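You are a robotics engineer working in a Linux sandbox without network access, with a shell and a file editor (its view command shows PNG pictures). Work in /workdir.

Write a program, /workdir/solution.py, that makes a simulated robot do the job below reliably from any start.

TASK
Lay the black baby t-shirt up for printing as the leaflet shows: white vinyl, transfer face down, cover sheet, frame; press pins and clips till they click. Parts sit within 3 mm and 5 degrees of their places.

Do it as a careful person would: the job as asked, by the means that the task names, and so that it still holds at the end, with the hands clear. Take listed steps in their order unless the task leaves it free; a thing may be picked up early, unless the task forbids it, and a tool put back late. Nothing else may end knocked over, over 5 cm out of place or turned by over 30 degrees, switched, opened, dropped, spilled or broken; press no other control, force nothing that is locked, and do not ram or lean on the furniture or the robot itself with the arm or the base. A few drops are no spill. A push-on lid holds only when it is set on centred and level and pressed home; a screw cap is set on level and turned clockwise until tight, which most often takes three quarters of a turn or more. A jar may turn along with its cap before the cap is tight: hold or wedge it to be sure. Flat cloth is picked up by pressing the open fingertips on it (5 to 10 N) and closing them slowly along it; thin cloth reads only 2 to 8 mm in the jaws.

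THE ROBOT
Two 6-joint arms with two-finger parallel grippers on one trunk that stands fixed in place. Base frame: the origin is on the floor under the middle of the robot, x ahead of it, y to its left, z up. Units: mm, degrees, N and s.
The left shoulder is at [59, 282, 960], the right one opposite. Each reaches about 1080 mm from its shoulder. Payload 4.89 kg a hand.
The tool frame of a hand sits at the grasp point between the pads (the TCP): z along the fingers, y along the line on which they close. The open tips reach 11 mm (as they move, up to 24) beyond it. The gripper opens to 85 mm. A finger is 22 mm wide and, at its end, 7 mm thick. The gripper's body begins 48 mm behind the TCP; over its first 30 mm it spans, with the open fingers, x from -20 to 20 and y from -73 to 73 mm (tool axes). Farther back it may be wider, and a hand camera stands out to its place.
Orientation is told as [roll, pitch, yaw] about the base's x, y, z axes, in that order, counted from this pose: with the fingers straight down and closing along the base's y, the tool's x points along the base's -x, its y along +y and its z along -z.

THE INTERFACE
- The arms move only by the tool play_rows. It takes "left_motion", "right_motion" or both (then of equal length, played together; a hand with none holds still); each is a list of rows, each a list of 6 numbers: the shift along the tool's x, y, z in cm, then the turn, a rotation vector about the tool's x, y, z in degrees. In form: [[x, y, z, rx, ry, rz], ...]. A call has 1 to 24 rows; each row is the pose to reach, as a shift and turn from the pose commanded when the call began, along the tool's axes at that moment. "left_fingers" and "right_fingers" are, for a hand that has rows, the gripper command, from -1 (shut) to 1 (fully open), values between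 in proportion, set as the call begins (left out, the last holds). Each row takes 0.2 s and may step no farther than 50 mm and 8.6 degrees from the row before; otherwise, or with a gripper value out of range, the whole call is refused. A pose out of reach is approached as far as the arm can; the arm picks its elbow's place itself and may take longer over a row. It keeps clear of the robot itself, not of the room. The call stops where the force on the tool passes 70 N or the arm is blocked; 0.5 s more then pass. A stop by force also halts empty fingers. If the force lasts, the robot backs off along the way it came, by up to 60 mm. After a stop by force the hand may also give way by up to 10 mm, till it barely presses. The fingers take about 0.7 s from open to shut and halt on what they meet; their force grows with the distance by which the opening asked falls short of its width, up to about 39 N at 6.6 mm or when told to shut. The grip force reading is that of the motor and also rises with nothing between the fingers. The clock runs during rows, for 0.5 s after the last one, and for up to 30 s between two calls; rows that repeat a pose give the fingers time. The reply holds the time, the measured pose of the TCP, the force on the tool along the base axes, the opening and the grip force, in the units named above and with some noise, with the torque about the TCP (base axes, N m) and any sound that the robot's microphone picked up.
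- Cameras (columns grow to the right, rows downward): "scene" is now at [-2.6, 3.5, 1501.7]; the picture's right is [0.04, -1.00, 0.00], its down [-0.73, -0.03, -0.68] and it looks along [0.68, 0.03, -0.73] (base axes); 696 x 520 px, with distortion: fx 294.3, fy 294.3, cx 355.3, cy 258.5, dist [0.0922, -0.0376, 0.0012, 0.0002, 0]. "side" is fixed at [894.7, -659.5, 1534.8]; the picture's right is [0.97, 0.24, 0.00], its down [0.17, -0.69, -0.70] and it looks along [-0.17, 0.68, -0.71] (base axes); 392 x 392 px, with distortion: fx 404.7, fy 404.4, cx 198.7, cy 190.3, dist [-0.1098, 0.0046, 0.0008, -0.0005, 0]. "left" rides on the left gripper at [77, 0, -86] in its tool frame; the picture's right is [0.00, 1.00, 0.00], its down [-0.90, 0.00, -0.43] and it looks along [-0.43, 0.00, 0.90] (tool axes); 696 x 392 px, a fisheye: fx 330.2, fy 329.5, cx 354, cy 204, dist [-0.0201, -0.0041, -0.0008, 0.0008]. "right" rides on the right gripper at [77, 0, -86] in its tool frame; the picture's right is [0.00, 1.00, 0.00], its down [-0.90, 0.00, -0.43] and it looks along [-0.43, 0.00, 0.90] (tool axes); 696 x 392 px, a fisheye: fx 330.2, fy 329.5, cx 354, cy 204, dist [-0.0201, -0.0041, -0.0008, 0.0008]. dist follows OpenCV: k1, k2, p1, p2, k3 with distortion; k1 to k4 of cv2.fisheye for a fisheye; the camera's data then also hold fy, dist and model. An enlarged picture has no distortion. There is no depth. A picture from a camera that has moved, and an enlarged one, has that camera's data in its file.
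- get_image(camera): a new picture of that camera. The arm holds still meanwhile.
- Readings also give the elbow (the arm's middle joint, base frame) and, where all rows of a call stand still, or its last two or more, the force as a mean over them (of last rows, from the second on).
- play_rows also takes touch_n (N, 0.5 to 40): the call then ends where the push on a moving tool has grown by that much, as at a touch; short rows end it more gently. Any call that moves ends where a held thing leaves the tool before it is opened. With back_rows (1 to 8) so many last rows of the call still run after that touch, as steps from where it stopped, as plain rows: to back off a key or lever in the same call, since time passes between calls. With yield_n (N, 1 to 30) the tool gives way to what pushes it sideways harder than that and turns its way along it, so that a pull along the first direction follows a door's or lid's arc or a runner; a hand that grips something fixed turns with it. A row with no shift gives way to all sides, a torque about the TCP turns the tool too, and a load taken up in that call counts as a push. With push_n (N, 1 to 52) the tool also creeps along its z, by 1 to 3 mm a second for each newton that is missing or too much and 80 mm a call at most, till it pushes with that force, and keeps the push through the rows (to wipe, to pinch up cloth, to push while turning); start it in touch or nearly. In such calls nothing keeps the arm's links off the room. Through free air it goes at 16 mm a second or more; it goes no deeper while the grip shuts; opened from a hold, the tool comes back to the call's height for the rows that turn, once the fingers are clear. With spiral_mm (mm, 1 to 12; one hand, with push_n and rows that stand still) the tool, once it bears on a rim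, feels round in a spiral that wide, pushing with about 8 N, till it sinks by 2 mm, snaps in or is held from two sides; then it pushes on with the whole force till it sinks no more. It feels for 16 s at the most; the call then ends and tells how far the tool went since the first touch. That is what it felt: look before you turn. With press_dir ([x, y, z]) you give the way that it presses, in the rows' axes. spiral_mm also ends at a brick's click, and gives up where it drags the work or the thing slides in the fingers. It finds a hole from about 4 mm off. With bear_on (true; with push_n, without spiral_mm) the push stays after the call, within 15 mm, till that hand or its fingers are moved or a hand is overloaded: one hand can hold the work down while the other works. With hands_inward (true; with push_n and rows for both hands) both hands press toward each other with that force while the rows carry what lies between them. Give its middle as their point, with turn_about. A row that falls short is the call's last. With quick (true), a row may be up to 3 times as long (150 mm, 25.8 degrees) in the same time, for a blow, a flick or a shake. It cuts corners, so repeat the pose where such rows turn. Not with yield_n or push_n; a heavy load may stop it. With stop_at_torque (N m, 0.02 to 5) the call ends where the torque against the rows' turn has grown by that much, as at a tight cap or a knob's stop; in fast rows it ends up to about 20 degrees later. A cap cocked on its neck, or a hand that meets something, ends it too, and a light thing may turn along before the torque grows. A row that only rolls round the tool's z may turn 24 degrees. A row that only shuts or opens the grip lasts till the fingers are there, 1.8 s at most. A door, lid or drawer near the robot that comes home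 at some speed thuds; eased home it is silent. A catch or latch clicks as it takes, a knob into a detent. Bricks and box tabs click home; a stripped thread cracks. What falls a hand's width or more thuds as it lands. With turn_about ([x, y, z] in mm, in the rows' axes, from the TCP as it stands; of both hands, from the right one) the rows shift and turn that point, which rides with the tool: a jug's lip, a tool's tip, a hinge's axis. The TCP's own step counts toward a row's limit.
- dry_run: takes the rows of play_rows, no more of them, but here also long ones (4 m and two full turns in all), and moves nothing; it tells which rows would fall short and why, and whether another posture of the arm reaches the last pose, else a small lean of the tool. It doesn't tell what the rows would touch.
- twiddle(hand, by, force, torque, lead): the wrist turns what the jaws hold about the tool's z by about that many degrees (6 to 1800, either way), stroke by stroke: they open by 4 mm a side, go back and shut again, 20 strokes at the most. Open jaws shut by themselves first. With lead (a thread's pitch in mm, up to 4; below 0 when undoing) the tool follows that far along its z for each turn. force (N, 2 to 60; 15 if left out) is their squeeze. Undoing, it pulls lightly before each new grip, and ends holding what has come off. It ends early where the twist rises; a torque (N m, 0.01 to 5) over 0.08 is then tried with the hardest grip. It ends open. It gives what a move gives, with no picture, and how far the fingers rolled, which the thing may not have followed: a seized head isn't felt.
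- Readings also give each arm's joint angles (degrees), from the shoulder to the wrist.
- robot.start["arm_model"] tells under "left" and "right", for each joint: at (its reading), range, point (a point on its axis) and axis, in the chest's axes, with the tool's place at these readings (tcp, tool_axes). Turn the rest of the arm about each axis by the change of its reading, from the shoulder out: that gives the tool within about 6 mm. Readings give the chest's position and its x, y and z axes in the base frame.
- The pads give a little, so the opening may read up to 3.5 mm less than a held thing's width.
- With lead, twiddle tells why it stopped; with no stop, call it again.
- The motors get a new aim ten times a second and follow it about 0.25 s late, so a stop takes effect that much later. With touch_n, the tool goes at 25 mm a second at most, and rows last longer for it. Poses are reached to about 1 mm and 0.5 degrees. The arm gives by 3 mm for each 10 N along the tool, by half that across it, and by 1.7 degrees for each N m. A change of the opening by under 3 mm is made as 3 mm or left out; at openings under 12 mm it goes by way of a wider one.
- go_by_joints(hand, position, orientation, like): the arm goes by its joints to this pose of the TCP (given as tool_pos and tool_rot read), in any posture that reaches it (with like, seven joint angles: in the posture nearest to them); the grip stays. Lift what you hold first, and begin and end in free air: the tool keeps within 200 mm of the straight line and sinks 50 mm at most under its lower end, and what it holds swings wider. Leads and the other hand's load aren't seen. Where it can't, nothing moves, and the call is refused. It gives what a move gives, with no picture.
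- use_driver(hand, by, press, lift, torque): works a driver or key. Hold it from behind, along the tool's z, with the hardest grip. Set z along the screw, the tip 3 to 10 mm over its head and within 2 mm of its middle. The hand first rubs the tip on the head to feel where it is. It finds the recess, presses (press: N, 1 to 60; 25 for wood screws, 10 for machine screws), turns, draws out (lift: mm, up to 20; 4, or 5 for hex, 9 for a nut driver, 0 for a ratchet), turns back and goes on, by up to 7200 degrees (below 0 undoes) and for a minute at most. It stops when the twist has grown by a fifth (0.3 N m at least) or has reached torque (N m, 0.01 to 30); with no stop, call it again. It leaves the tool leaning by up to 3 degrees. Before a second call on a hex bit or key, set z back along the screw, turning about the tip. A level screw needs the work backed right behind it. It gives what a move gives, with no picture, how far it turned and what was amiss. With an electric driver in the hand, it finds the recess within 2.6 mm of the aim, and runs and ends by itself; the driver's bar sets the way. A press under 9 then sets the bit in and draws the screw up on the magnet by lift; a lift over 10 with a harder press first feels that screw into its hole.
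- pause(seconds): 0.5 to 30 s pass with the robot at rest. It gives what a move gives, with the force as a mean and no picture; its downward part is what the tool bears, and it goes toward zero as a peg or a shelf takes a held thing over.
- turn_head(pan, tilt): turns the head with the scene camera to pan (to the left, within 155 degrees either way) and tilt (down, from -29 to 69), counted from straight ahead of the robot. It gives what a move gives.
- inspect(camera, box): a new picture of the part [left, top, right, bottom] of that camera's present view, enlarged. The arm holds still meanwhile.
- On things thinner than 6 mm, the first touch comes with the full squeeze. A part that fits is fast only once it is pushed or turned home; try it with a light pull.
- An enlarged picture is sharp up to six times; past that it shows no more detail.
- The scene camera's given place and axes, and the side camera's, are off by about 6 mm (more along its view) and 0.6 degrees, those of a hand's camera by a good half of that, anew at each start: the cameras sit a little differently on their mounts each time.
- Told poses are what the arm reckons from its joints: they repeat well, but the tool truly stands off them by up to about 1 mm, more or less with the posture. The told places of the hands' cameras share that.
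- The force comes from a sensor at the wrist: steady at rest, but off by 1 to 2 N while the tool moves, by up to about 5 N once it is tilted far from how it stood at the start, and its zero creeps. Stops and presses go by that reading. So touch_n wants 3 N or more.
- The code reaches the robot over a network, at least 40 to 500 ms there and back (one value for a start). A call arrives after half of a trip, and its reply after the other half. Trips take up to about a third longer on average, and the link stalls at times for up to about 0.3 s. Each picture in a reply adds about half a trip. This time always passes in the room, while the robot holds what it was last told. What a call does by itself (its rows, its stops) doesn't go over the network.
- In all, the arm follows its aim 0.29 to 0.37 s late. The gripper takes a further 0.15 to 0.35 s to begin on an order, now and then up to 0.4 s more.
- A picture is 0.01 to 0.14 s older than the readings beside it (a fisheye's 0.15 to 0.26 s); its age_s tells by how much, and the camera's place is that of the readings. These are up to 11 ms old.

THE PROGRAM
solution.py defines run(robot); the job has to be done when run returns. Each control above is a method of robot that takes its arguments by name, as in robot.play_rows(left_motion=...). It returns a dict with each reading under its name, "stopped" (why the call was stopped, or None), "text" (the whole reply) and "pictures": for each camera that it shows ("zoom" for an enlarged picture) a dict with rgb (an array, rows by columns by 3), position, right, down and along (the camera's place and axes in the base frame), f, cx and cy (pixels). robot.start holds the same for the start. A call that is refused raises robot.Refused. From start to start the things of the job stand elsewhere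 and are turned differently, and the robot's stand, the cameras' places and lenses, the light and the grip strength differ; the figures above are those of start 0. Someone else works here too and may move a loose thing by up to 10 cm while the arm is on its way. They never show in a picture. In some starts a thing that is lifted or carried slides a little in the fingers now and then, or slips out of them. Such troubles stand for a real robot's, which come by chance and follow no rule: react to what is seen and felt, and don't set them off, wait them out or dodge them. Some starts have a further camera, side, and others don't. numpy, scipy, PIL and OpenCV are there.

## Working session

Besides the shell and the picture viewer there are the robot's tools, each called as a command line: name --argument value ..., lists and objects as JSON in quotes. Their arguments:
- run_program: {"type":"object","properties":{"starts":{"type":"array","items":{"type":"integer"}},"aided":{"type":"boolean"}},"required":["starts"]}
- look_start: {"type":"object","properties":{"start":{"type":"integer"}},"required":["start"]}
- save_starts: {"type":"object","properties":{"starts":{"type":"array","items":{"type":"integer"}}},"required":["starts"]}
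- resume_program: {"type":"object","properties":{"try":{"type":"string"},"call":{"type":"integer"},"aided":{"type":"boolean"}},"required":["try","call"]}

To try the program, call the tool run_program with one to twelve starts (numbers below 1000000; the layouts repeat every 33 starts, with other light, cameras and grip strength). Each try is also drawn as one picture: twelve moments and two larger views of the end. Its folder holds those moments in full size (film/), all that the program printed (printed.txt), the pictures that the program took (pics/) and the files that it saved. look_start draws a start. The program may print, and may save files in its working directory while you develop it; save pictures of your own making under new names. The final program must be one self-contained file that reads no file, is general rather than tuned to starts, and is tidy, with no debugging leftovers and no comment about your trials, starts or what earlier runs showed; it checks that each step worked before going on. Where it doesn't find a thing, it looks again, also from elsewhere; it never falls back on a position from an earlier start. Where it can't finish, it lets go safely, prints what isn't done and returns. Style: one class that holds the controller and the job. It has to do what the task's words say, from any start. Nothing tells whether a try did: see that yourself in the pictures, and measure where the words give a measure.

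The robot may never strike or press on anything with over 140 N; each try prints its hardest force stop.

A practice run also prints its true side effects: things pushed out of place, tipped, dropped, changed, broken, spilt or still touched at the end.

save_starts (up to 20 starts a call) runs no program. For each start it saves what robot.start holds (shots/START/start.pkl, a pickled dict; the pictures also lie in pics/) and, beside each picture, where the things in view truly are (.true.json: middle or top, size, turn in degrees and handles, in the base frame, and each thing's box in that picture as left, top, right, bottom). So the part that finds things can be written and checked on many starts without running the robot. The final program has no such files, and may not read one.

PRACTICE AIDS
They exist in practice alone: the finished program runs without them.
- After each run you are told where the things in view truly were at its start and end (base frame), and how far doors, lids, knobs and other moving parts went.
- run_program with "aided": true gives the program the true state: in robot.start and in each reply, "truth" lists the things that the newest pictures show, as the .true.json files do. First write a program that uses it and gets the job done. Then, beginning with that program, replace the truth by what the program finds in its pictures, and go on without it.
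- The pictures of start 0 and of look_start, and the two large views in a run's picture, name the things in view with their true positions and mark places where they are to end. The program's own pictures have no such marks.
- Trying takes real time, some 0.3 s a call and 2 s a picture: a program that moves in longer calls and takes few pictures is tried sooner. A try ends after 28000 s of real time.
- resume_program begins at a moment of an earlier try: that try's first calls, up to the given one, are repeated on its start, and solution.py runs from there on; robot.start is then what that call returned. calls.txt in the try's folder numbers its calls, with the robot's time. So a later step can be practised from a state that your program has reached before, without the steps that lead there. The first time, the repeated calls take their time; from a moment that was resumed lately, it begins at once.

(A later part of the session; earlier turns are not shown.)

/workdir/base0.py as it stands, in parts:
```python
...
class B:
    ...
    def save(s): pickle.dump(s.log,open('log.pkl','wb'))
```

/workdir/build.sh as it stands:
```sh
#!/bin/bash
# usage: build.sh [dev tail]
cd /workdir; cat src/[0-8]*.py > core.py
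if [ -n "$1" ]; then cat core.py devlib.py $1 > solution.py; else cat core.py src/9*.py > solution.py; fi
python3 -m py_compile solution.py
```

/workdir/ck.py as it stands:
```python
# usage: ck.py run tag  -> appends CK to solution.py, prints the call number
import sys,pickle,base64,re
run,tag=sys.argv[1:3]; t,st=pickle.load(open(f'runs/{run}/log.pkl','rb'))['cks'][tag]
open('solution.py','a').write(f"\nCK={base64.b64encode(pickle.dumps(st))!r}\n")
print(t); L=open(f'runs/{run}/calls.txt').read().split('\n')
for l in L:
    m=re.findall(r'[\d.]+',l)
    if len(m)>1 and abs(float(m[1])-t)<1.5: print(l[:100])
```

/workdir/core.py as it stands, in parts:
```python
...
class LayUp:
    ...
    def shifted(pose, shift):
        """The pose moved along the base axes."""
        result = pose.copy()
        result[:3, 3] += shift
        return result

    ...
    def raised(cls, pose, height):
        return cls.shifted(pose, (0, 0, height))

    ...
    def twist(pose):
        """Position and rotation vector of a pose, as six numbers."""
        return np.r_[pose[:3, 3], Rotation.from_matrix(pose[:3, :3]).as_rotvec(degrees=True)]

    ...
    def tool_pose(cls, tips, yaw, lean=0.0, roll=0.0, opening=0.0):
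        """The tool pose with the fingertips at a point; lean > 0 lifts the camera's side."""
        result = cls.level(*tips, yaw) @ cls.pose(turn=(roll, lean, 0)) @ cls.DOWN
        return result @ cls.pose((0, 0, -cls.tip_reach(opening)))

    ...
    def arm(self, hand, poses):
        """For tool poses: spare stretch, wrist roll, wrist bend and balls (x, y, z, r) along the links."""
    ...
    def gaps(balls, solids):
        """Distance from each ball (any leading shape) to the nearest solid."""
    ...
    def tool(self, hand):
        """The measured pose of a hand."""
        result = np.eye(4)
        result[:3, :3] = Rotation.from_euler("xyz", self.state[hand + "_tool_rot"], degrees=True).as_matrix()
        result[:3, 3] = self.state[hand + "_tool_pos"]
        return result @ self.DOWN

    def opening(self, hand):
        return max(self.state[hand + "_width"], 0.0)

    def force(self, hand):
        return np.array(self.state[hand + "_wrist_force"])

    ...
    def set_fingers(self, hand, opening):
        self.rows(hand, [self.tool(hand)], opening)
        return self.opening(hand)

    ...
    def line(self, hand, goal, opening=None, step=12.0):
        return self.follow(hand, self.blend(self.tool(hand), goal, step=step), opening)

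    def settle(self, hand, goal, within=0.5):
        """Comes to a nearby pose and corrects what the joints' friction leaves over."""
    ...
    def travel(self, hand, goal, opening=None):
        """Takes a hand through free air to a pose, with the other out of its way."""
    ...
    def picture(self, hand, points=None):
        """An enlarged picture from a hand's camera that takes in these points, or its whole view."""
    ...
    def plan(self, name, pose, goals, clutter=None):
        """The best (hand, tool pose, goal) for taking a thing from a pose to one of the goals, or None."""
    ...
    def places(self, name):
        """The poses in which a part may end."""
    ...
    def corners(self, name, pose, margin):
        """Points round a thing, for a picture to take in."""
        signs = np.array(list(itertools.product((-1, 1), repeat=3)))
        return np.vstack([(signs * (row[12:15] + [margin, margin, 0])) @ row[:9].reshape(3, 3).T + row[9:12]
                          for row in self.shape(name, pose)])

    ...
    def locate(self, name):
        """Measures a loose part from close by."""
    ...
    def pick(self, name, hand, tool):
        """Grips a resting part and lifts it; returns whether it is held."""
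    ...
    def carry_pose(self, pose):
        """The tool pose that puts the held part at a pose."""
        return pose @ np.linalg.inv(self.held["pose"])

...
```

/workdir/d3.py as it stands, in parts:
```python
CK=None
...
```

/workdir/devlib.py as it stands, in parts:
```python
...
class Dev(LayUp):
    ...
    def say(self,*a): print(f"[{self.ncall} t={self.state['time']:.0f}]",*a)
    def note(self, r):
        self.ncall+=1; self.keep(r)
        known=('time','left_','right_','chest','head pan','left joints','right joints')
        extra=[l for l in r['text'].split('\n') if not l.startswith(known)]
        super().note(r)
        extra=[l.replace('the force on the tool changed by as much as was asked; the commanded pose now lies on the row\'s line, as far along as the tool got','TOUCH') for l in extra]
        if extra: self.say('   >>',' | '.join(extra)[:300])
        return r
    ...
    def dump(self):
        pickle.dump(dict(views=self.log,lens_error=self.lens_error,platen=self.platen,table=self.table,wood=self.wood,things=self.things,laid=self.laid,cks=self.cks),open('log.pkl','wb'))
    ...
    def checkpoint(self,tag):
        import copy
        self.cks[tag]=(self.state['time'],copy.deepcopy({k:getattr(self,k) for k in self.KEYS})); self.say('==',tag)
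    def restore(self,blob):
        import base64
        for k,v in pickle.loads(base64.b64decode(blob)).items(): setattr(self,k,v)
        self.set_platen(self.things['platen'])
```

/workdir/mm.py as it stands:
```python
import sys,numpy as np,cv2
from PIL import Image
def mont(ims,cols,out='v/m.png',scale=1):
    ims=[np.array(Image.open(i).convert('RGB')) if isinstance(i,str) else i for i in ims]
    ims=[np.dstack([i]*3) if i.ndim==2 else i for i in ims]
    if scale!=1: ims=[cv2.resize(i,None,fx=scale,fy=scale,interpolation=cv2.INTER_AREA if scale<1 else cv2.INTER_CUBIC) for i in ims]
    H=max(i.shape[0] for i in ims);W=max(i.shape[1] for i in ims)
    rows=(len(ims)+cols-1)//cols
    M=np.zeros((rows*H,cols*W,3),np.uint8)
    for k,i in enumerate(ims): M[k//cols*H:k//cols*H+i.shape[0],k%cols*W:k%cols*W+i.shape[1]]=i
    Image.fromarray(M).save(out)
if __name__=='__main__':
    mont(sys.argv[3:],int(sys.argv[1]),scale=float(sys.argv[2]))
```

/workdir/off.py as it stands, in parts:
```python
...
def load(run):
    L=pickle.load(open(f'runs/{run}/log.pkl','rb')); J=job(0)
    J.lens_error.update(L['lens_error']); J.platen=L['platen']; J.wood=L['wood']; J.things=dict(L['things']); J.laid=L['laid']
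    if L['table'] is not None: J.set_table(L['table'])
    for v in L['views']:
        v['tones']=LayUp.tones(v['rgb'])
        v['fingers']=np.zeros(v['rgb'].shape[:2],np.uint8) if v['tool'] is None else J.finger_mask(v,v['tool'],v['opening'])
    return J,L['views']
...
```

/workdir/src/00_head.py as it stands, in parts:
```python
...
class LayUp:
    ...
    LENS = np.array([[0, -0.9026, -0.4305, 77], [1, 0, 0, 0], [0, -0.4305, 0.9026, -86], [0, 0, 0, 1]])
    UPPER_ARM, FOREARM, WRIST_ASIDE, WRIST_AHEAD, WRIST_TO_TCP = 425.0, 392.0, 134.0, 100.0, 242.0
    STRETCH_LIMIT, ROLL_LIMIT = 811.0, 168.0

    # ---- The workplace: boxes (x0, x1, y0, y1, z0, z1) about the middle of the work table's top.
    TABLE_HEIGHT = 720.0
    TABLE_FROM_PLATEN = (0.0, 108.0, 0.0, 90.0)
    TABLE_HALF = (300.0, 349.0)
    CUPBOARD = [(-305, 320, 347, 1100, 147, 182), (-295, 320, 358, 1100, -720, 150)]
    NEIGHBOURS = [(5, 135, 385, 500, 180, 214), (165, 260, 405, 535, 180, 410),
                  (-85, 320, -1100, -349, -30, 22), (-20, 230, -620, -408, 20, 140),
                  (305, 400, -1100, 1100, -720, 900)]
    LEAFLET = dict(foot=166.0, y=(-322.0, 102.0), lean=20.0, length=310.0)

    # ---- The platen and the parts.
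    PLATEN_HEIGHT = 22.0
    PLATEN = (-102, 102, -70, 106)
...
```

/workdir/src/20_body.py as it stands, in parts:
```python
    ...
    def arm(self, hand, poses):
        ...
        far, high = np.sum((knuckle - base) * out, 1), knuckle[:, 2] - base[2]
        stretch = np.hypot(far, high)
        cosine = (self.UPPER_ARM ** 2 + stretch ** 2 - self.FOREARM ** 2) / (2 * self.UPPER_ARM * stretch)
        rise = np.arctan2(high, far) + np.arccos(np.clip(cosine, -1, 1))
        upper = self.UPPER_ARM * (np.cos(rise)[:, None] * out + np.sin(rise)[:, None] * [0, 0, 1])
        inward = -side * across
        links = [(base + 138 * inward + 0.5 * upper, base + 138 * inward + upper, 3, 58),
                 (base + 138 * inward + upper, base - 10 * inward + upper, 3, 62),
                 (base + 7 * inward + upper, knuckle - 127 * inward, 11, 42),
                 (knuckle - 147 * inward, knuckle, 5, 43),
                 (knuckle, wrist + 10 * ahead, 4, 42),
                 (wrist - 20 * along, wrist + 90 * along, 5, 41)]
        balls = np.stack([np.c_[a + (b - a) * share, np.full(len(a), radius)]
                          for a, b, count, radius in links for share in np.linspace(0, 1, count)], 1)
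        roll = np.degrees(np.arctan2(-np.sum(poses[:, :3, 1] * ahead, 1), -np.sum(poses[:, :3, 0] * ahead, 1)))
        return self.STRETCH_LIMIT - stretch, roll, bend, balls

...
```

resume_program --try "009_start18" --call 83

```text
start 18: the program ran to its end; ended at 293 s after 50 calls; force stops 0; side effects: none; picture: runs/011_start18/film.png
truly, at the start (base frame, mm): silicone pad middle [783.0, 159.0, 732.0], turned -90.0 degrees; black baby t-shirt middle [988.0, 144.0, 735.0], turned -92.0 degrees; white vinyl sheet middle [836.0, -322.0, 729.0], turned -88.0 degrees; sunrise transfer card middle [980.0, -322.0, 729.0], turned -91.0 degrees; brown cover sheet middle [689.0, -321.0, 729.0], turned -95.0 degrees; hold-down frame middle [959.0, -96.0, 732.0], turned -76.0 degrees; register pin middle [674.0, -10.0, 726.0], turned 69.0 degrees; register pin middle [611.0, -197.0, 726.0], turned -145.0 degrees; push clip middle [823.0, 33.0, 729.0], turned -54.0 degrees; push clip middle [626.0, -62.0, 729.0], turned -124.0 degrees; push clip middle [849.0, -212.0, 729.0], turned 63.0 degrees; push clip middle [686.0, 42.0, 729.0], turned -9.0 degrees; microfibre cloth middle [782.0, 452.0, 903.0], its own corners [[658.0, 322.0, 903.0], [902.0, 326.0, 904.0], [900.0, 573.0, 903.0], [657.0, 569.0, 904.0]], 100% lying open; pin block middle [650.0, 115.0, 727.0], turned -90.0 degrees; sponge middle [960.0, 340.0, 916.0]; grooved post middle [900.0, -532.0, 802.0], turned -90.0 degrees
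truly, at the end (base frame, mm): silicone pad middle [806.0, -101.0, 755.0], turned -90.0 degrees; black baby t-shirt middle [988.0, 144.0, 735.0], turned -92.0 degrees; white vinyl sheet middle [836.0, -322.0, 729.0], turned -88.0 degrees; sunrise transfer card middle [980.0, -322.0, 729.0], turned -91.0 degrees; brown cover sheet middle [689.0, -321.0, 729.0], turned -95.0 degrees; hold-down frame middle [959.0, -96.0, 732.0], turned -76.0 degrees; register pin middle [782.0, -175.0, 756.0], turned -95.0 degrees; register pin middle [788.0, -28.0, 767.0], turned 80.0 degrees; push clip middle [823.0, 33.0, 729.0], turned -54.0 degrees; push clip middle [626.0, -62.0, 729.0], turned -124.0 degrees; push clip middle [849.0, -212.0, 729.0], turned 63.0 degrees; push clip middle [686.0, 42.0, 729.0], turned -9.0 degrees; pin block middle [650.0, 115.0, 727.0], turned -90.0 degrees; leaflet middle [1126.0, -210.0, 865.0], turned -90.0 degrees; sponge middle [960.0, 340.0, 916.0]
[0 t=191] == pin 1
[2 t=196] pin 1 right lean -35.0
[4 t=201] remeasure pin 1 0.38 [ 0.   -0.54  0.    0.36 -0.   -0.  ]
[7 t=209]    >> stopped in row 21 (right hand): TOUCH
[7 t=209] down True [ 0.21 -0.39 -1.03] [ 1.8 -1.1  0.9]
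[8 t=211] width 8.1 42.0 [ 2.  -1.1  1. ]
[10 t=214] lifted 8.1 [ 2.  -0.9  0. ] [0.15, 0.22, -0.24]
[16 t=225]    >> stopped in row 11 (right hand): TOUCH
[16 t=225] touch True [ 0.07 -0.3   7.83 -0.03 -0.2  -0.2 ] [ 0.6 -0.1 -1.1]
[18 t=234]    >> the right tool went since the first touch: [0.6, -2.5, -12.5] | heard: snap | stopped in row 6 (right hand): it sank and bears again, or is held from two sides; the commanded pose is now the measured one
[18 t=234] pushed [ 2.93 -0.47 -1.57  0.41 -9.3   0.93] [-5.1 -1.6  3.3] 8.1
[22 t=239] == pin 2
[24 t=243] pin 2 left lean 49.999999999999986
[28 t=257] remeasure pin 2 0.49 [-0.   -0.48 -1.05 -0.1  -0.   -0.  ]
[31 t=265]    >> stopped in row 21 (left hand): TOUCH
[31 t=265] down True [ 0.19 -0.04 -0.67] [1.  1.4 1.2]
[32 t=267] width 8.1 41.6 [0.3 1.  0.9]
[34 t=271] lifted 8.1 [ 0.6  0.7 -0.1] [0.02, 0.04, 0.0]
[44 t=286]    >> stopped in row 7 (left hand): TOUCH
[44 t=286] touch True [-0.05  0.19 11.03 -0.09  0.2   0.33] [-0.4 -0.5  0. ]
[46 t=289]    >> the left forearm leant on something, up to 76 N | hardest press of base, trunk or arm so far: 76 N | stops so far: 1 | stopped in row 6 (left hand): the arm was blocked (forearm on something outside); the commanded pose is now the measured one
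[46 t=289] pushed [-0.24  4.96 11.94  0.76  0.19  0.18] [-0.6  0.5  0.2] 8.1
[48 t=291]    >> the left forearm leant on something, up to 16 N | hardest press of base, trunk or arm so far: 76 N | stops so far: 1
[49 t=293]    >> the left forearm leant on something, up to 13 N | hardest press of base, trunk or arm so far: 76 N | stops so far: 1
[50 t=293] == end
cpu 2.707348237 wall 99.34029221534729
```

View /workdir/runs/011_start18/film.png

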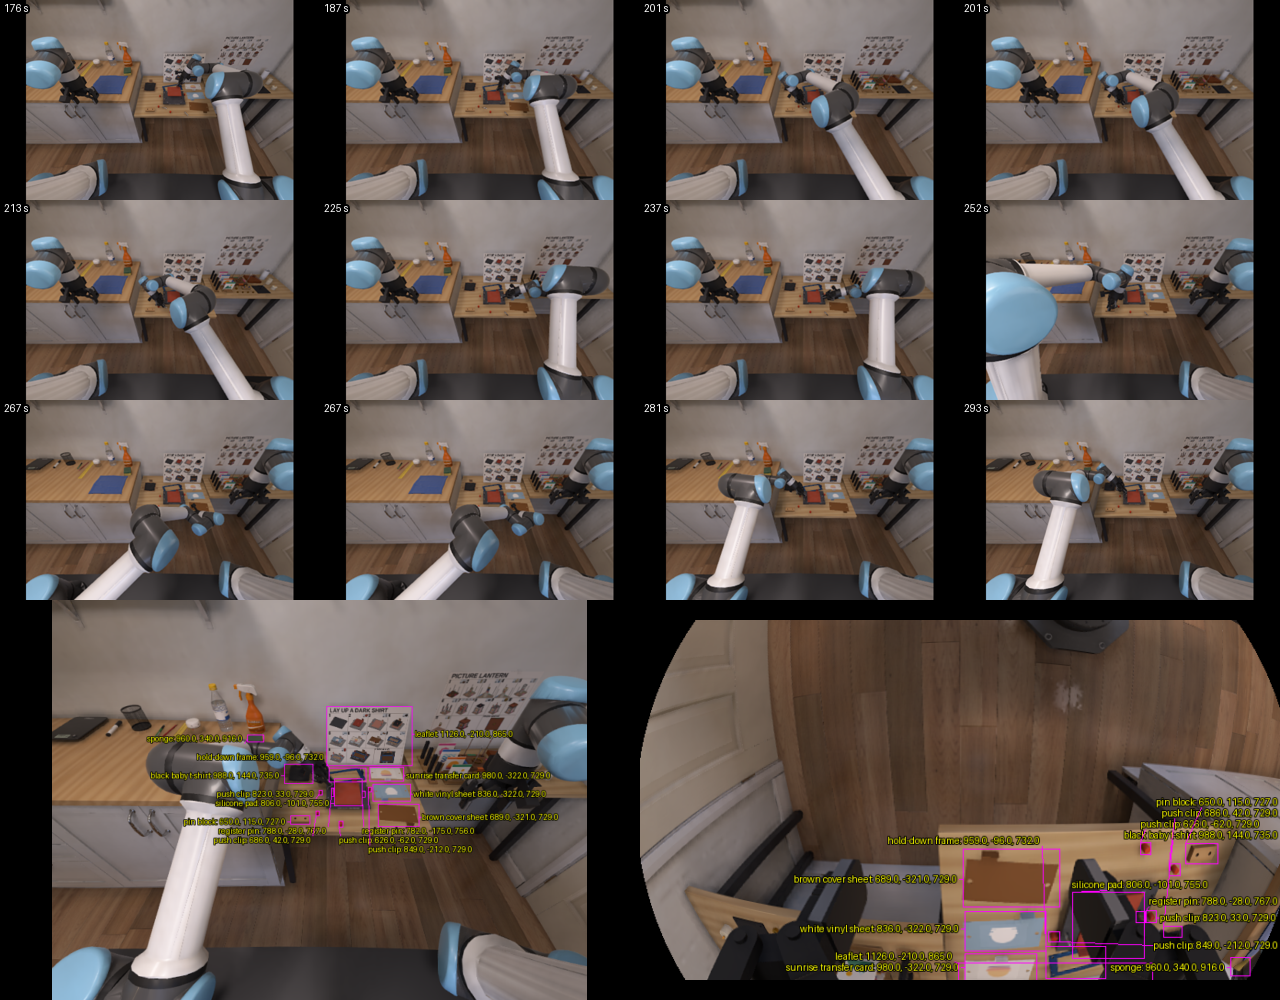

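```bash
cd /workdir && ls runs/011_start18/pics/*zoom.png | tail -14; python3 mm.py 4 0.55 $(ls runs/011_start18/pics/*zoom.png | tail -14 | sed -n '3,7p;11,13p')
```

```text
runs/011_start18/pics/122_zoom.png
runs/011_start18/pics/124_zoom.png
runs/011_start18/pics/126_zoom.png
runs/011_start18/pics/129_zoom.png
runs/011_start18/pics/131_zoom.png
runs/011_start18/pics/135_zoom.png
runs/011_start18/pics/137_zoom.png
runs/011_start18/pics/142_zoom.png
runs/011_start18/pics/150_zoom.png
runs/011_start18/pics/152_zoom.png
runs/011_start18/pics/159_zoom.png
runs/011_start18/pics/161_zoom.png
runs/011_start18/pics/163_zoom.png
runs/011_start18/pics/166_zoom.png
```

View /workdir/v/m.png

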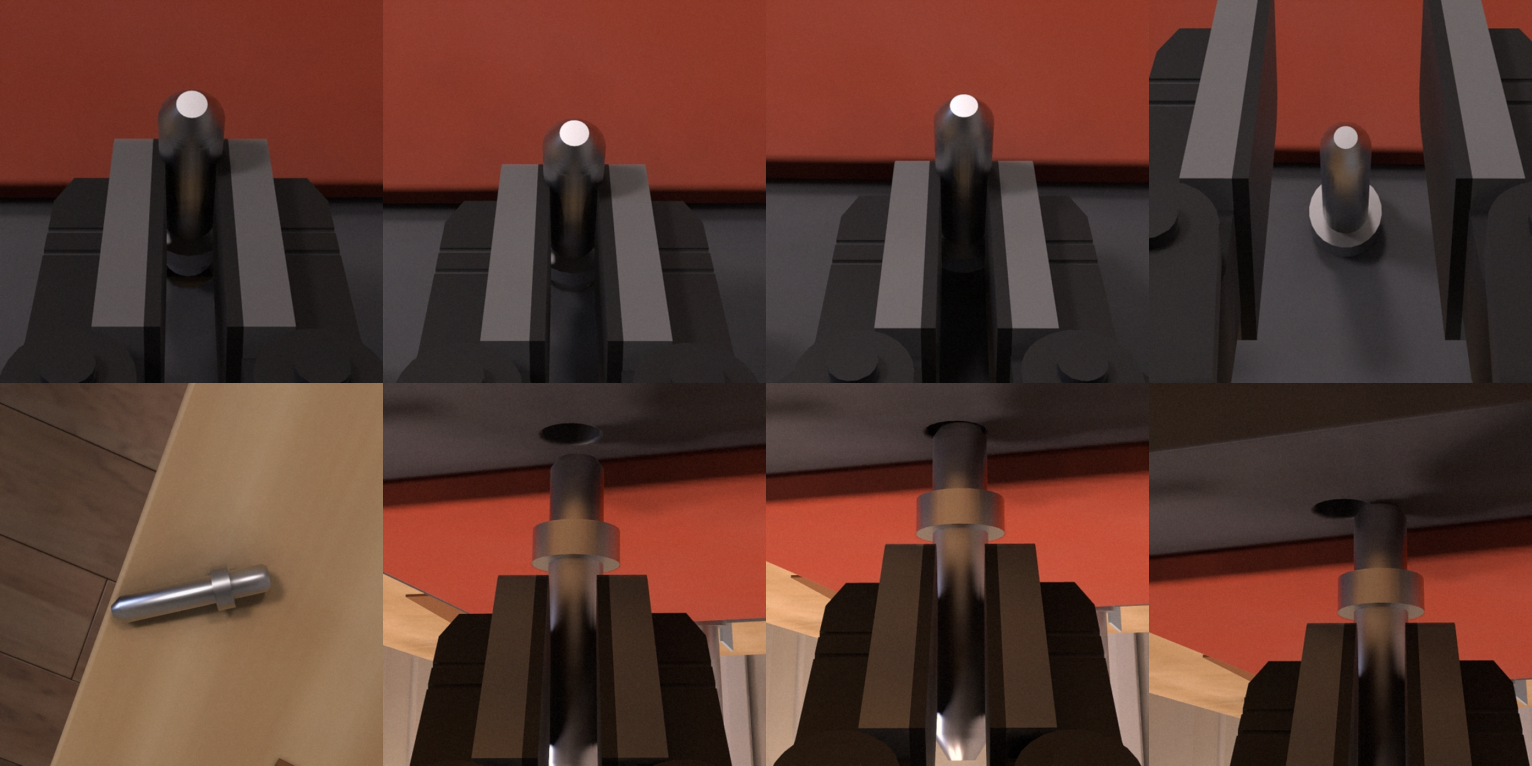

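```bash
cd /workdir && cat > /tmp/a.py <<'E'
from off import *
J,V=load('011_start18')
for v in V[-5:]:
    T=v['tool']; sp,roll,bend,balls=J.arm('left',T[None])
    g=J.gaps(balls,J.furniture)[0]
    print(v['n'],T[:3,3],T[:3,2],sp,roll,bend,'gap',g.min().round(1),g.argmin(),balls[0,g.argmin()])
print(J.table[:3,3]); print(balls[0]); print(g)
import pickle
S=pickle.load(open('shots/18/start.pkl','rb')); print(S['arm_model']['left'])
E
python3 /tmp/a.py 2>&1 || PYTHONPATH=/workdir python3 /tmp/a.py; tail -12 runs/011_start18/calls.txt
```

```text
37 [788.5  -6.8 833.4] [-0.18 -0.69 -0.7 ] [106.18] [-98.44] [0.7] gap 66.7 17 [ 756.17  321.92 1011.68   43.  ]
43 [787.5  -7.  789.3] [-0.18 -0.69 -0.7 ] [108.47] [-97.56] [0.71] gap 23.9 17 [755.49 320.36 968.92  43.  ]
45 [788.   -7.  784.7] [-0.18 -0.69 -0.7 ] [108.03] [-97.57] [0.71] gap 19.3 17 [755.98 320.35 964.33  43.  ]
47 [792.1  -7.9 785.6] [-0.17 -0.69 -0.7 ] [106.] [-97.79] [0.71] gap 19.0 17 [757.98 320.02 963.98  43.  ]
50 [792.3  -7.3 834. ] [-0.16 -0.69 -0.7 ] [105.06] [-97.93] [0.71] gap 66.9 17 [ 757.13  320.81 1011.91   43.  ]
[890.85 -99.37 720.  ]
[[ 213.75  255.44 1076.11   58.  ]
 [ 301.61  241.28 1134.16   58.  ]
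 [ 389.46  227.12 1192.21   58.  ]
 [ 389.46  227.12 1192.21   62.  ]
 [ 401.23  300.18 1192.21   62.  ]
 [ 413.01  373.23 1192.21   62.  ]
 [ 410.3   356.45 1192.21   42.  ]
 [ 444.67  350.91 1174.18   42.  ]
 [ 479.03  345.37 1156.15   42.  ]
 [ 513.4   339.83 1138.12   42.  ]
 [ 547.76  334.3  1120.09   42.  ]
 [ 582.12  328.76 1102.06   42.  ]
 [ 616.49  323.22 1084.03   42.  ]
 [ 650.85  317.68 1066.     42.  ]
 [ 685.22  312.14 1047.97   42.  ]
 [ 719.58  306.6  1029.94   42.  ]
 [ 753.94  301.06 1011.91   42.  ]
 [ 757.13  320.81 1011.91   43.  ]
 [ 751.28  284.53 1011.91   43.  ]
 [ 745.43  248.25 1011.91   43.  ]
 [ 739.58  211.96 1011.91   43.  ]
 [ 733.74  175.68 1011.91   43.  ]
 [ 733.74  175.68 1011.91   42.  ]
 [ 769.83  169.86 1009.17   42.  ]
 [ 805.93  164.05 1006.42   42.  ]
 [ 842.03  158.23 1003.68   42.  ]
 [ 835.48  173.63 1018.51   41.  ]
 [ 830.95  154.64  999.15   41.  ]
 [ 826.42  135.65  979.78   41.  ]
 [ 821.88  116.66  960.41   41.  ]
 [ 817.35   97.67  941.05   41.  ]]
[200.   200.   200.   200.   200.   200.   200.   200.   200.   200.   179.44 158.1  140.03 122.   103.97  85.94  67.91  66.91  66.91  66.91  72.58
  88.42  89.42  90.46  91.79  93.42  97.05  93.51  95.38 102.45 114.01]
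{'at': [5.55, 20.92, 0.0, 83.4, 104.33, 90.1, 5.62], 'range': [[-170.0, 170.0], [-95.0, 112.0], [0.0, 0.0], [2.0, 164.0], [-66.0, 273.0], [-170.0, 170.0], [-175.0, 175.0]], 'point': [[60.0, 420.0, 0.0], [46.6, 282.6, 0.0], [46.6, 282.6, 0.0], [210.4, 398.3, 397.0], [588.4, 361.6, 300.0], [576.1, 235.2, 300.0], [675.7, 225.7, 200.0]], 'axis': [[0.0, 0.0, -1.0], [0.0968, 0.9953, 0.0], [0.0, 0.0, 0.0], [0.0968, 0.9953, 0.0], [-0.0968, -0.9953, 0.0], [0.9953, -0.0968, 0.0], [-0.0002, -0.0018, 1.0]], 'slides': [False, False, False, False, False, False, False], 'tcp': [675.7, 225.9, 57.9], 'tool_axes': [[-1.0, -0.0012, -0.0002], [-0.0012, 1.0, 0.0018], [0.0002, 0.0018, -1.0]]}
122 279.6 s play_rows
123 281.1 s play_rows
124 282.5 s play_rows
125 283.9 s play_rows
126 284.1 s inspect
127 286.3 s play_rows
128 286.5 s inspect
129 288.9 s play_rows
130 289.1 s inspect
131 290.8 s play_rows
132 292.8 s play_rows
133 293.0 s inspect
```

```bash
cd /workdir && ls runs/011_start18/film/; python3 - <<'E'
from PIL import Image
im=Image.open('/workdir/runs/011_start18/film/10_281s.png'); print(im.size)
w,h=im.size
im.crop((int(w*.15),int(h*.2),int(w*.65),int(h*.7))).resize((900,int(900*h/w)),Image.BICUBIC).save('/workdir/v/m.png')
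E
```

```text
00_176s.png
01_187s.png
02_201s.png
03_201s.png
04_213s.png
05_225s.png
06_237s.png
07_252s.png
08_267s.png
09_267s.png
10_281s.png
11_293s.png
(640, 400)
```

View /workdir/v/m.png

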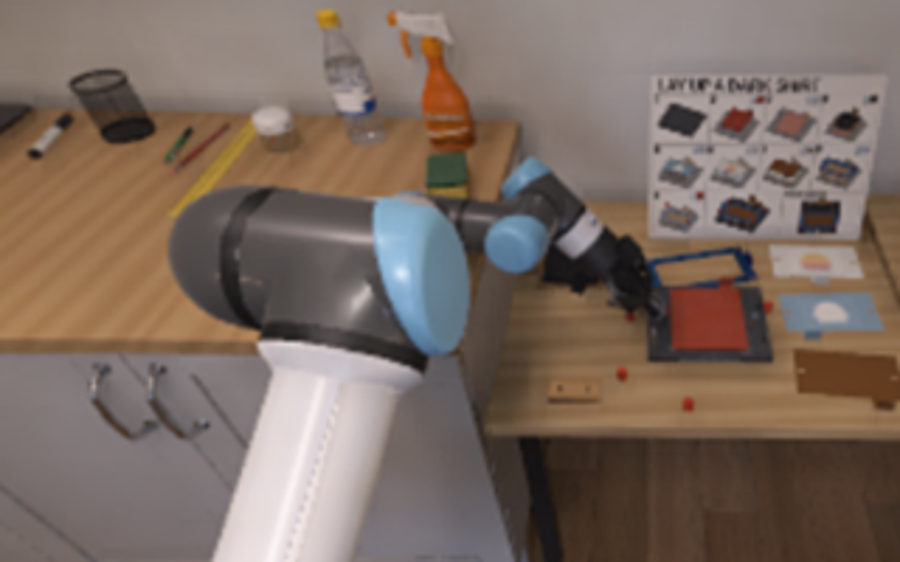

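```bash
cd /workdir && cat > d4.py <<'E'
def run(robot):
    J=Dev(robot); J.restore(CK); h='left'
    def rep():
        sp,roll,bend,balls=J.arm(h,J.tool(h)[None]); g=J.gaps(balls,J.furniture)[0]
        J.say(J.tool(h)[:3,3],'gap',g.min().round(1),g.argmin(),balls[0,g.argmin()],J.state['left_joint angles'],J.state['left_elbow'],balls[0,3])
    rep()
    T=J.tool(h); T=J.shifted(T,(0,15,0))
    J.line(h,J.raised(T,-30)); rep()
    for k in range(10):
        J.heard=''
        J.line(h,J.raised(T,-34-4*k)); rep()
        if 'leant' in J.heard: break
    robot.inspect(camera='scene',box=[200,150,400,300])
    try: robot.get_image(camera='side')
    except Exception as e: print(e)
    robot.get_image(camera='right')
E
./build.sh d4.py && python3 ck.py 011_start18 end
```

```text
292.8
132 292.8 s play_rows
133 293.0 s inspect
```

resume_program --try "011_start18" --call 133

```text
start 18: the program ran to its end; ended at 305 s after 10 calls; force stops 0; side effects: cloth is still touched; picture: runs/012_start18/film.png
truly, at the start (base frame, mm): silicone pad middle [783.0, 159.0, 732.0], turned -90.0 degrees; black baby t-shirt middle [988.0, 144.0, 735.0], turned -92.0 degrees; white vinyl sheet middle [836.0, -322.0, 729.0], turned -88.0 degrees; sunrise transfer card middle [980.0, -322.0, 729.0], turned -91.0 degrees; brown cover sheet middle [689.0, -321.0, 729.0], turned -95.0 degrees; hold-down frame middle [959.0, -96.0, 732.0], turned -76.0 degrees; register pin middle [674.0, -10.0, 726.0], turned 69.0 degrees; register pin middle [611.0, -197.0, 726.0], turned -145.0 degrees; push clip middle [823.0, 33.0, 729.0], turned -54.0 degrees; push clip middle [626.0, -62.0, 729.0], turned -124.0 degrees; push clip middle [849.0, -212.0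, 729.0], turned 63.0 degrees; push clip middle [686.0, 42.0, 729.0], turned -9.0 degrees; microfibre cloth middle [782.0, 452.0, 903.0], its own corners [[658.0, 322.0, 903.0], [902.0, 326.0, 904.0], [900.0, 573.0, 903.0], [657.0, 569.0, 904.0]], 100% lying open; pin block middle [650.0, 115.0, 727.0], turned -90.0 degrees; sponge middle [960.0, 340.0, 916.0]; grooved post middle [900.0, -532.0, 802.0], turned -90.0 degrees
truly, at the end (base frame, mm): silicone pad middle [806.0, -101.0, 755.0], turned -90.0 degrees; black baby t-shirt middle [988.0, 144.0, 735.0], turned -92.0 degrees; white vinyl sheet middle [836.0, -322.0, 729.0], turned -88.0 degrees; sunrise transfer card middle [980.0, -322.0, 729.0], turned -91.0 degrees; brown cover sheet middle [689.0, -321.0, 729.0], turned -95.0 degrees; hold-down frame middle [959.0, -96.0, 732.0], turned -76.0 degrees; register pin middle [782.0, -175.0, 756.0], turned -95.0 degrees; register pin middle [788.0, -28.0, 767.0], turned 80.0 degrees; push clip middle [823.0, 33.0, 729.0], turned -54.0 degrees; push clip middle [626.0, -62.0, 729.0], turned -124.0 degrees; push clip middle [849.0, -212.0, 729.0], turned 63.0 degrees; push clip middle [686.0, 42.0, 729.0], turned -9.0 degrees; pin block middle [650.0, 115.0, 727.0], turned -90.0 degrees; leaflet middle [1126.0, -210.0, 865.0], turned -90.0 degrees; sponge middle [960.0, 340.0, 916.0]
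[0 t=293] [792.5  -7.3 833.8] gap 66.5 17 [ 757.01  320.88 1011.54   43.  ] [9.2, 56.9, 0.0, 60.5, 113.2, 44.9, -97.9] [410.0, 356.0, 1192.0] [ 389.51  227.14 1192.15   62.  ]
[1 t=295]    >> hardest press of base, trunk or arm so far: 76 N | stops so far: 1
[1 t=295] [792.8   7.2 804.2] gap 38.9 17 [754.89 333.91 983.9   43.  ] [8.1, 58.4, 0.0, 62.0, 115.2, 45.0, -99.3] [418.0, 362.2, 1182.3] [ 398.97  232.2  1182.49   62.  ]
[2 t=296]    >> hardest press of base, trunk or arm so far: 76 N | stops so far: 1
[2 t=296] [791.6   8.1 800.2] gap 34.8 17 [753.24 334.81 979.82  43.  ] [8.1, 58.6, 0.0, 62.4, 115.6, 45.0, -99.4] [418.0, 362.2, 1182.3] [ 399.49  232.47 1181.92   62.  ]
[3 t=298]    >> hardest press of base, trunk or arm so far: 76 N | stops so far: 1
[3 t=298] [792.9   8.3 794.9] gap 29.6 17 [754.47 334.97 974.56  43.  ] [8.0, 59.1, 0.0, 62.1, 115.9, 45.0, -99.4] [420.0, 361.9, 1178.0] [ 401.74  232.33 1178.31   62.  ]
[4 t=299]    >> hardest press of base, trunk or arm so far: 76 N | stops so far: 1
[4 t=299] [793.    7.2 791.7] gap 26.4 17 [755.09 333.91 971.4   43.  ] [8.1, 59.4, 0.0, 62.0, 116.2, 45.0, -99.3] [421.0, 360.9, 1175.9] [ 402.79  231.67 1176.09   62.  ]
[5 t=301]    >> hardest press of base, trunk or arm so far: 76 N | stops so far: 1
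[5 t=301] [791.9   7.1 787.8] gap 22.3 17 [753.72 333.91 967.3   43.  ] [8.1, 59.6, 0.0, 62.3, 116.7, 45.0, -99.3] [422.1, 361.0, 1174.9] [ 403.31  231.49 1175.11   62.  ]
[6 t=302]    >> hardest press of base, trunk or arm so far: 76 N | stops so far: 1
[6 t=302] [792.8   8.  784.4] gap 19.2 17 [754.74 334.64 964.19  43.  ] [8.1, 60.0, 0.0, 62.2, 116.8, 45.0, -99.4] [423.1, 360.9, 1173.1] [ 404.91  231.72 1172.74   62.  ]
[7 t=304]    >> the left forearm leant on something, up to 29 N | hardest press of base, trunk or arm so far: 76 N | stops so far: 1
[7 t=304] [794.5   7.1 785.5] gap 18.8 17 [754.   334.38 963.79  43.  ] [8.1, 60.0, 0.0, 62.2, 117.5, 44.9, -98.7] [423.2, 361.9, 1173.0] [ 404.6   231.58 1173.11   62.  ]
```

```bash
cd /workdir && python3 - <<'E'
s=open('src/20_body.py').read()
s=s.replace('''                 (base + 7 * inward + upper, knuckle - 127 * inward, 11, 42),
                 (knuckle - 147 * inward, knuckle, 5, 43),
                 (knuckle, wrist + 10 * ahead, 4, 42),
                 (wrist - 20 * along, wrist + 90 * along, 5, 41)]''','''                 (base + 7 * inward + upper, knuckle - 127 * inward, 11, 62),
                 (knuckle - 147 * inward, knuckle - 90 * inward, 3, 62),
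                 (knuckle - 90 * inward, knuckle, 3, 50),
                 (knuckle, wrist + 10 * ahead, 4, 48),
                 (wrist - 20 * along, wrist + 90 * along, 5, 45)]''')
open('src/20_body.py','w').write(s)
s=open('src/00_head.py').read()
s=s.replace("CUPBOARD = [(-305, 320, 347, 1100, 147, 182)","CUPBOARD = [(-305, 320, 347, 1100, 147, 186)")
open('src/00_head.py','w').write(s)
s=open('devlib.py').read()
s=s.replace("        if extra: self.say","        extra=[l for l in extra if not l.startswith('hardest press')]\n        if extra: self.say")
open('devlib.py','w').write(s)
E
cat > d4.py <<'E'
def run(robot):
    J=Dev(robot); J.restore(CK); name='pin 1'
    try:
        J.locate(name)
        hand,tool,goal=J.plan(name,J.things[name],J.places(name)); J.say(name,hand,'lean',np.degrees(np.arcsin(tool[2,0])))
        J.pick(name,hand,tool)
        place = np.linalg.inv(J.things["platen"]) @ goal
        goal = J.platen[hand] @ place; entry=11
        J.travel(hand, J.carry_pose(J.raised(goal, 60)))
        J.line(hand, J.carry_pose(J.raised(goal, entry + 4)))
        J.settle(hand, J.carry_pose(J.raised(goal, entry + 4)), 0.4)
        J.goal=goal; J.things['goal']=goal; J.checkpoint('over'); del J.things['goal']
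        f0=J.force(hand); t0=np.array(J.state[hand+'_wrist_torque'])
        def rep(tag=''):
            P=J.tool(hand)@J.held['pose']; J.say(tag,P[:3,3]-goal[:3,3],J.twist(P@np.linalg.inv(goal))[3:],'F',J.force(hand)-f0,'T',np.array(J.state[hand+'_wrist_torque'])-t0,J.opening(hand))
        print('tool z',J.tool(hand)[:3,2],'r',goal[:3,3]+[0,0,15]-J.tool(hand)[:3,3])
        rep()
        R=J.tool(hand)[:3,:3]
        for k in range(22):
            d=R.T@[0,0,-(2.0 if k<2 else 1.0)]
            J.heard=''
            J.note(robot.play_rows(**{hand+'_motion':[list(d/10)+[0,0,0]]*3})); rep(k)
            if 'heard' in J.heard or np.linalg.norm(J.force(hand)-f0)>50: break
        J.picture(hand, J.corners(name, goal, 14))
        J.set_fingers(hand,20); 
        J.picture(hand, J.corners(name, goal, 14))
        J.held=None; J.line(hand,J.raised(J.tool(hand),60))
        r=robot.get_image(camera=hand); print([t for t in r['truth'] if 'pin' in t['name']])
    finally: J.dump()
E
./build.sh d4.py && python3 ck.py 009_start18 "pin 1"
```

```text
190.9
82 190.9 s play_rows
83 191.1 s inspect
```

resume_program --try "009_start18" --call 83 --aided true

```text
start 18: the program ran to its end; ended at 258 s after 40 calls; force stops 0; side effects: none; picture: runs/013_start18/film.png
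truly, at the start (base frame, mm): silicone pad middle [783.0, 159.0, 732.0], turned -90.0 degrees; black baby t-shirt middle [988.0, 144.0, 735.0], turned -92.0 degrees; white vinyl sheet middle [836.0, -322.0, 729.0], turned -88.0 degrees; sunrise transfer card middle [980.0, -322.0, 729.0], turned -91.0 degrees; brown cover sheet middle [689.0, -321.0, 729.0], turned -95.0 degrees; hold-down frame middle [959.0, -96.0, 732.0], turned -76.0 degrees; register pin middle [674.0, -10.0, 726.0], turned 69.0 degrees; register pin middle [611.0, -197.0, 726.0], turned -145.0 degrees; push clip middle [823.0, 33.0, 729.0], turned -54.0 degrees; push clip middle [626.0, -62.0, 729.0], turned -124.0 degrees; push clip middle [849.0, -212.0, 729.0], turned 63.0 degrees; push clip middle [686.0, 42.0, 729.0], turned -9.0 degrees; microfibre cloth middle [782.0, 452.0, 903.0], its own corners [[658.0, 322.0, 903.0], [902.0, 326.0, 904.0], [900.0, 573.0, 903.0], [657.0, 569.0, 904.0]], 100% lying open; pin block middle [650.0, 115.0, 727.0], turned -90.0 degrees; sponge middle [960.0, 340.0, 916.0]; grooved post middle [900.0, -532.0, 802.0], turned -90.0 degrees
truly, at the end (base frame, mm): silicone pad middle [806.0, -101.0, 755.0], turned -90.0 degrees; black baby t-shirt middle [988.0, 144.0, 735.0], turned -92.0 degrees; white vinyl sheet middle [836.0, -322.0, 729.0], turned -88.0 degrees; sunrise transfer card middle [980.0, -322.0, 729.0], turned -91.0 degrees; brown cover sheet middle [689.0, -321.0, 729.0], turned -95.0 degrees; hold-down frame middle [959.0, -96.0, 732.0], turned -76.0 degrees; register pin middle [782.0, -174.0, 756.0], turned -90.0 degrees; register pin middle [611.0, -197.0, 726.0], turned -145.0 degrees; push clip middle [823.0, 33.0, 729.0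], turned -54.0 degrees; push clip middle [626.0, -62.0, 729.0], turned -124.0 degrees; push clip middle [686.0, 42.0, 729.0], turned -9.0 degrees; leaflet middle [1126.0, -210.0, 865.0], turned -90.0 degrees; pin block middle [650.0, 115.0, 727.0], turned -90.0 degrees; grooved post middle [900.0, -532.0, 802.0], turned -90.0 degrees; grooved post middle [962.0, -532.0, 802.0], turned -90.0 degrees; microfibre cloth middle [782.0, 452.0, 903.0], its own corners [[658.0, 322.0, 903.0], [902.0, 326.0, 904.0], [900.0, 573.0, 903.0], [657.0, 569.0, 904.0]], 100% lying open
n row 21 (right hand): TOUCH
[7 t=209] down True [ 0.01  0.41 -1.25] [ 1.8 -1.6  1.6]
[8 t=210] width 8.1 41.5 [ 1.6 -1.1  1.3]
[10 t=214] lifted 8.1 [ 2.2 -1.2  0.2] [0.19, 0.24, -0.25]
[17 t=227] == over
tool z [ 0.    0.87 -0.5 ] r [  0.18  21.07 -36.2 ]
[17 t=227]  [-0.24  0.58 14.71] [-0.2   0.2  -0.44] F [0. 0. 0.] T [0. 0. 0.] 8.1
[18 t=228] 0 [-0.14  0.48 12.51] [-0.2   0.2  -0.44] F [0.3 0.4 0.1] T [-0.03  0.01  0.03] 8.1
[19 t=229] 1 [-0.34  0.28 10.91] [-0.2   0.2  -0.44] F [0.3 1.2 0.3] T [-0.13  0.02  0.05] 8.1
[20 t=231] 2 [ 0.15  0.18 10.11] [-0.2   0.1  -0.51] F [1.4 1.  0.7] T [-0.01 -0.04  0.01] 8.1
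[21 t=232] 3 [-0.01  0.28  9.01] [-0.2   0.15 -0.42] F [0.3 1.4 2. ] T [-0.06 -0.03 -0.01] 8.1
[22 t=234] 4 [0.03 0.34 8.65] [-0.1   0.15 -0.52] F [0.  1.5 2.9] T [-0.03  0.    0.02] 8.1
[23 t=235] 5 [0.19 0.3  8.09] [ 0.    0.14 -0.42] F [-0.5  1.1  4.4] T [0.08 0.   0.  ] 8.1
[24 t=237] 6 [0.19 0.3  7.69] [ 0.    0.14 -0.42] F [-0.5  1.1  5.3] T [0.1  0.04 0.04] 8.1
[25 t=238] 7 [0.19 0.17 7.13] [ 0.1   0.14 -0.42] F [-1.2  1.3  7.1] T [0.1  0.03 0.01] 8.1
[26 t=240] 8 [0.29 0.37 6.03] [ 0.1   0.14 -0.42] F [-1.3  1.1  6.2] T [ 0.07 -0.01 -0.04] 8.1
[27 t=241] 9 [0.29 0.43 5.86] [ 0.2   0.14 -0.42] F [-1.8  1.2  8.4] T [ 0.07  0.01 -0.01] 8.1
[28 t=242] 10 [-0.01  0.19  5.2 ] [ 0.3   0.14 -0.42] F [-2.5  1.3  9.9] T [ 0.15  0.02 -0.02] 8.1
[29 t=244] 11 [0.05 0.19 5.  ] [ 0.3   0.14 -0.32] F [-2.6  1.  10.8] T [ 0.14  0.03 -0.02] 8.1
[30 t=245] 12 [0.32 0.16 4.64] [ 0.4   0.09 -0.41] F [-2.6  1.2 12.7] T [ 0.21  0.01 -0.03] 8.1
[31 t=247] 13 [0.36 0.12 4.28] [ 0.5  -0.11 -0.46] F [-1.   1.2 14. ] T [ 0.28 -0.01 -0.01] 8.1
[32 t=248] 14 [0.47 0.28 4.12] [ 0.6  -0.11 -0.46] F [-1.6  1.3 16.3] T [ 0.27 -0.01 -0.04] 8.1
[33 t=250] 15 [0.47 0.25 3.95] [ 0.7  -0.11 -0.46] F [-2.   1.4 16.9] T [ 0.28 -0.01 -0.05] 8.1
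[34 t=251] 16 [0.59 0.21 3.49] [ 0.8  -0.16 -0.44] F [-2.   1.1 18.6] T [0.34 0.03 0.02] 8.1
[35 t=252]    >> heard: snap
[35 t=252] 17 [0.47 0.28 0.42] [ 0.6  -0.11 -0.46] F [-0.1  1.5 15.2] T [0.19 0.01 0.02] 8.1
[{'name': 'register pin', 'centre': [782.0, -174.0, 756.0], 'size': [13.0, 13.0, 47.0], 'yaw': -90.0, 'tilt': 2, 'foot_top_z': [733.0, 780.0]}, {'name': 'register pin', 'centre': [611.0, -197.0, 726.0], 'size': [13.0, 13.0, 47.0], 'yaw': -145.0, 'tilt': 95, 'foot_top_z': [717.0, 734.0]}, {'name': 'pin block', 'centre': [650.0, 115.0, 727.0], 'size': [80.0, 36.0, 14.0], 'yaw': -90.0, 'tilt': 0, 'foot_top_z': [720.0, 734.0]}]
```

```bash
cd /workdir && ls runs/013_start18/pics/ | tail -8; python3 mm.py 3 0.7 $(ls runs/013_start18/pics/*zoom.png | tail -2) $(ls runs/013_start18/pics/*right.png | tail -1)
```

```text
123_zoom.json
123_zoom.png
151_zoom.json
151_zoom.png
153_zoom.json
153_zoom.png
155_right.json
155_right.png
```

View /workdir/v/m.png

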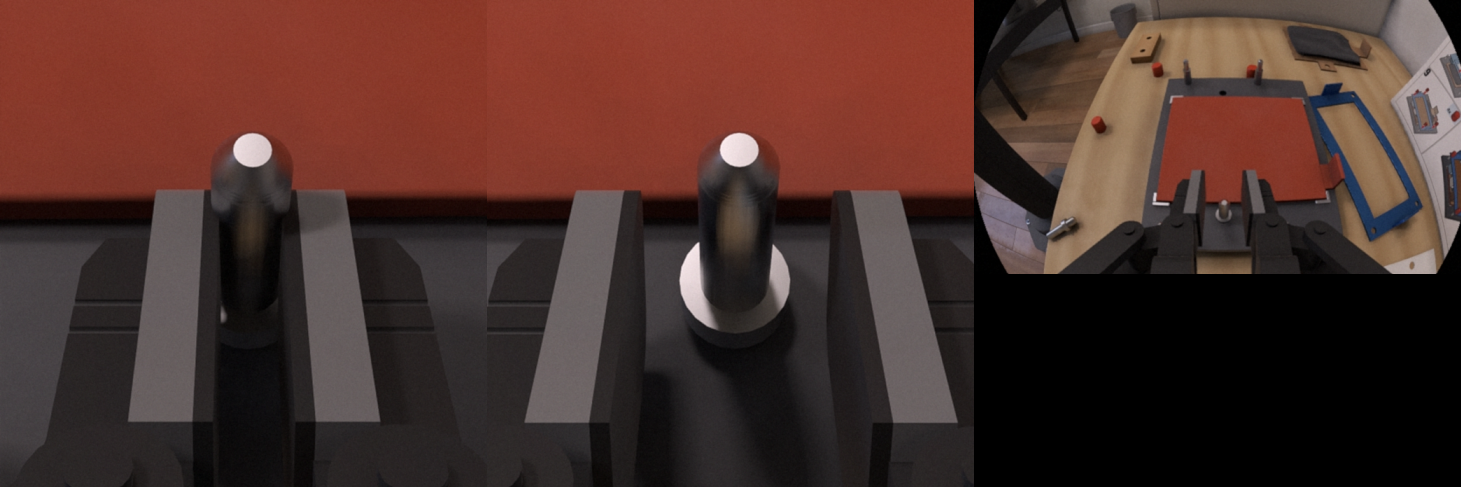

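```bash
cd /workdir && tail -3 runs/013_start18/calls.txt; cat > d4.py <<'E'
def run(robot):
    J=Dev(robot); J.restore(CK); name='pin 1'; hand='right'
    try:
        goal=J.things.pop('goal'); J.held=None
        def tr():
            r=robot.get_image(camera=hand); J.ncall+=1; print([ (t['centre'],t['tilt']) for t in r['truth'] if 'register' in t['name']])
        def rep(tag=''):
            J.say(tag,J.tool(hand)[:3,3]-goal[:3,3],J.state[hand+'_tool_rot'],'F',J.force(hand)-f0,'T',np.array(J.state[hand+'_wrist_torque'])-t0,J.opening(hand))
        T=J.tool_pose(goal[:3,3]+[0,0,22],0)
        J.line(hand,J.raised(T,70)); 
        for y in (0,):
            J.line(hand,J.raised(T,40)); J.picture(hand,J.corners(name,goal,14))
            J.settle(hand,T)
            f0=J.force(hand); t0=np.array(J.state[hand+'_wrist_torque']); rep()
            J.set_fingers(hand,0); rep('closed')
            J.set_fingers(hand,20); rep('open'); tr()
            J.set_fingers(hand,0); rep('closed')
            for k in range(4):
                J.note(robot.play_rows(right_motion=[[0,0,0,1,0,0]]*3,turn_about=[0,0,35])); rep('tilt')
            J.set_fingers(hand,20); rep('open'); tr()
            J.settle(hand,T)
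            J.set_fingers(hand,0); rep('closed')
            for k in range(10):
                J.note(robot.play_rows(right_motion=[[0,0,-.1,0,0,0]]*3)); rep('pull')
            J.set_fingers(hand,20); rep('open'); tr()
    finally: J.dump()
E
./build.sh d4.py && python3 ck.py 013_start18 "over"
```

```text
121 254.9 s inspect
122 257.1 s play_rows
123 257.3 s get_image
226.6
100 226.6 s play_rows
101 228.0 s play_rows
```

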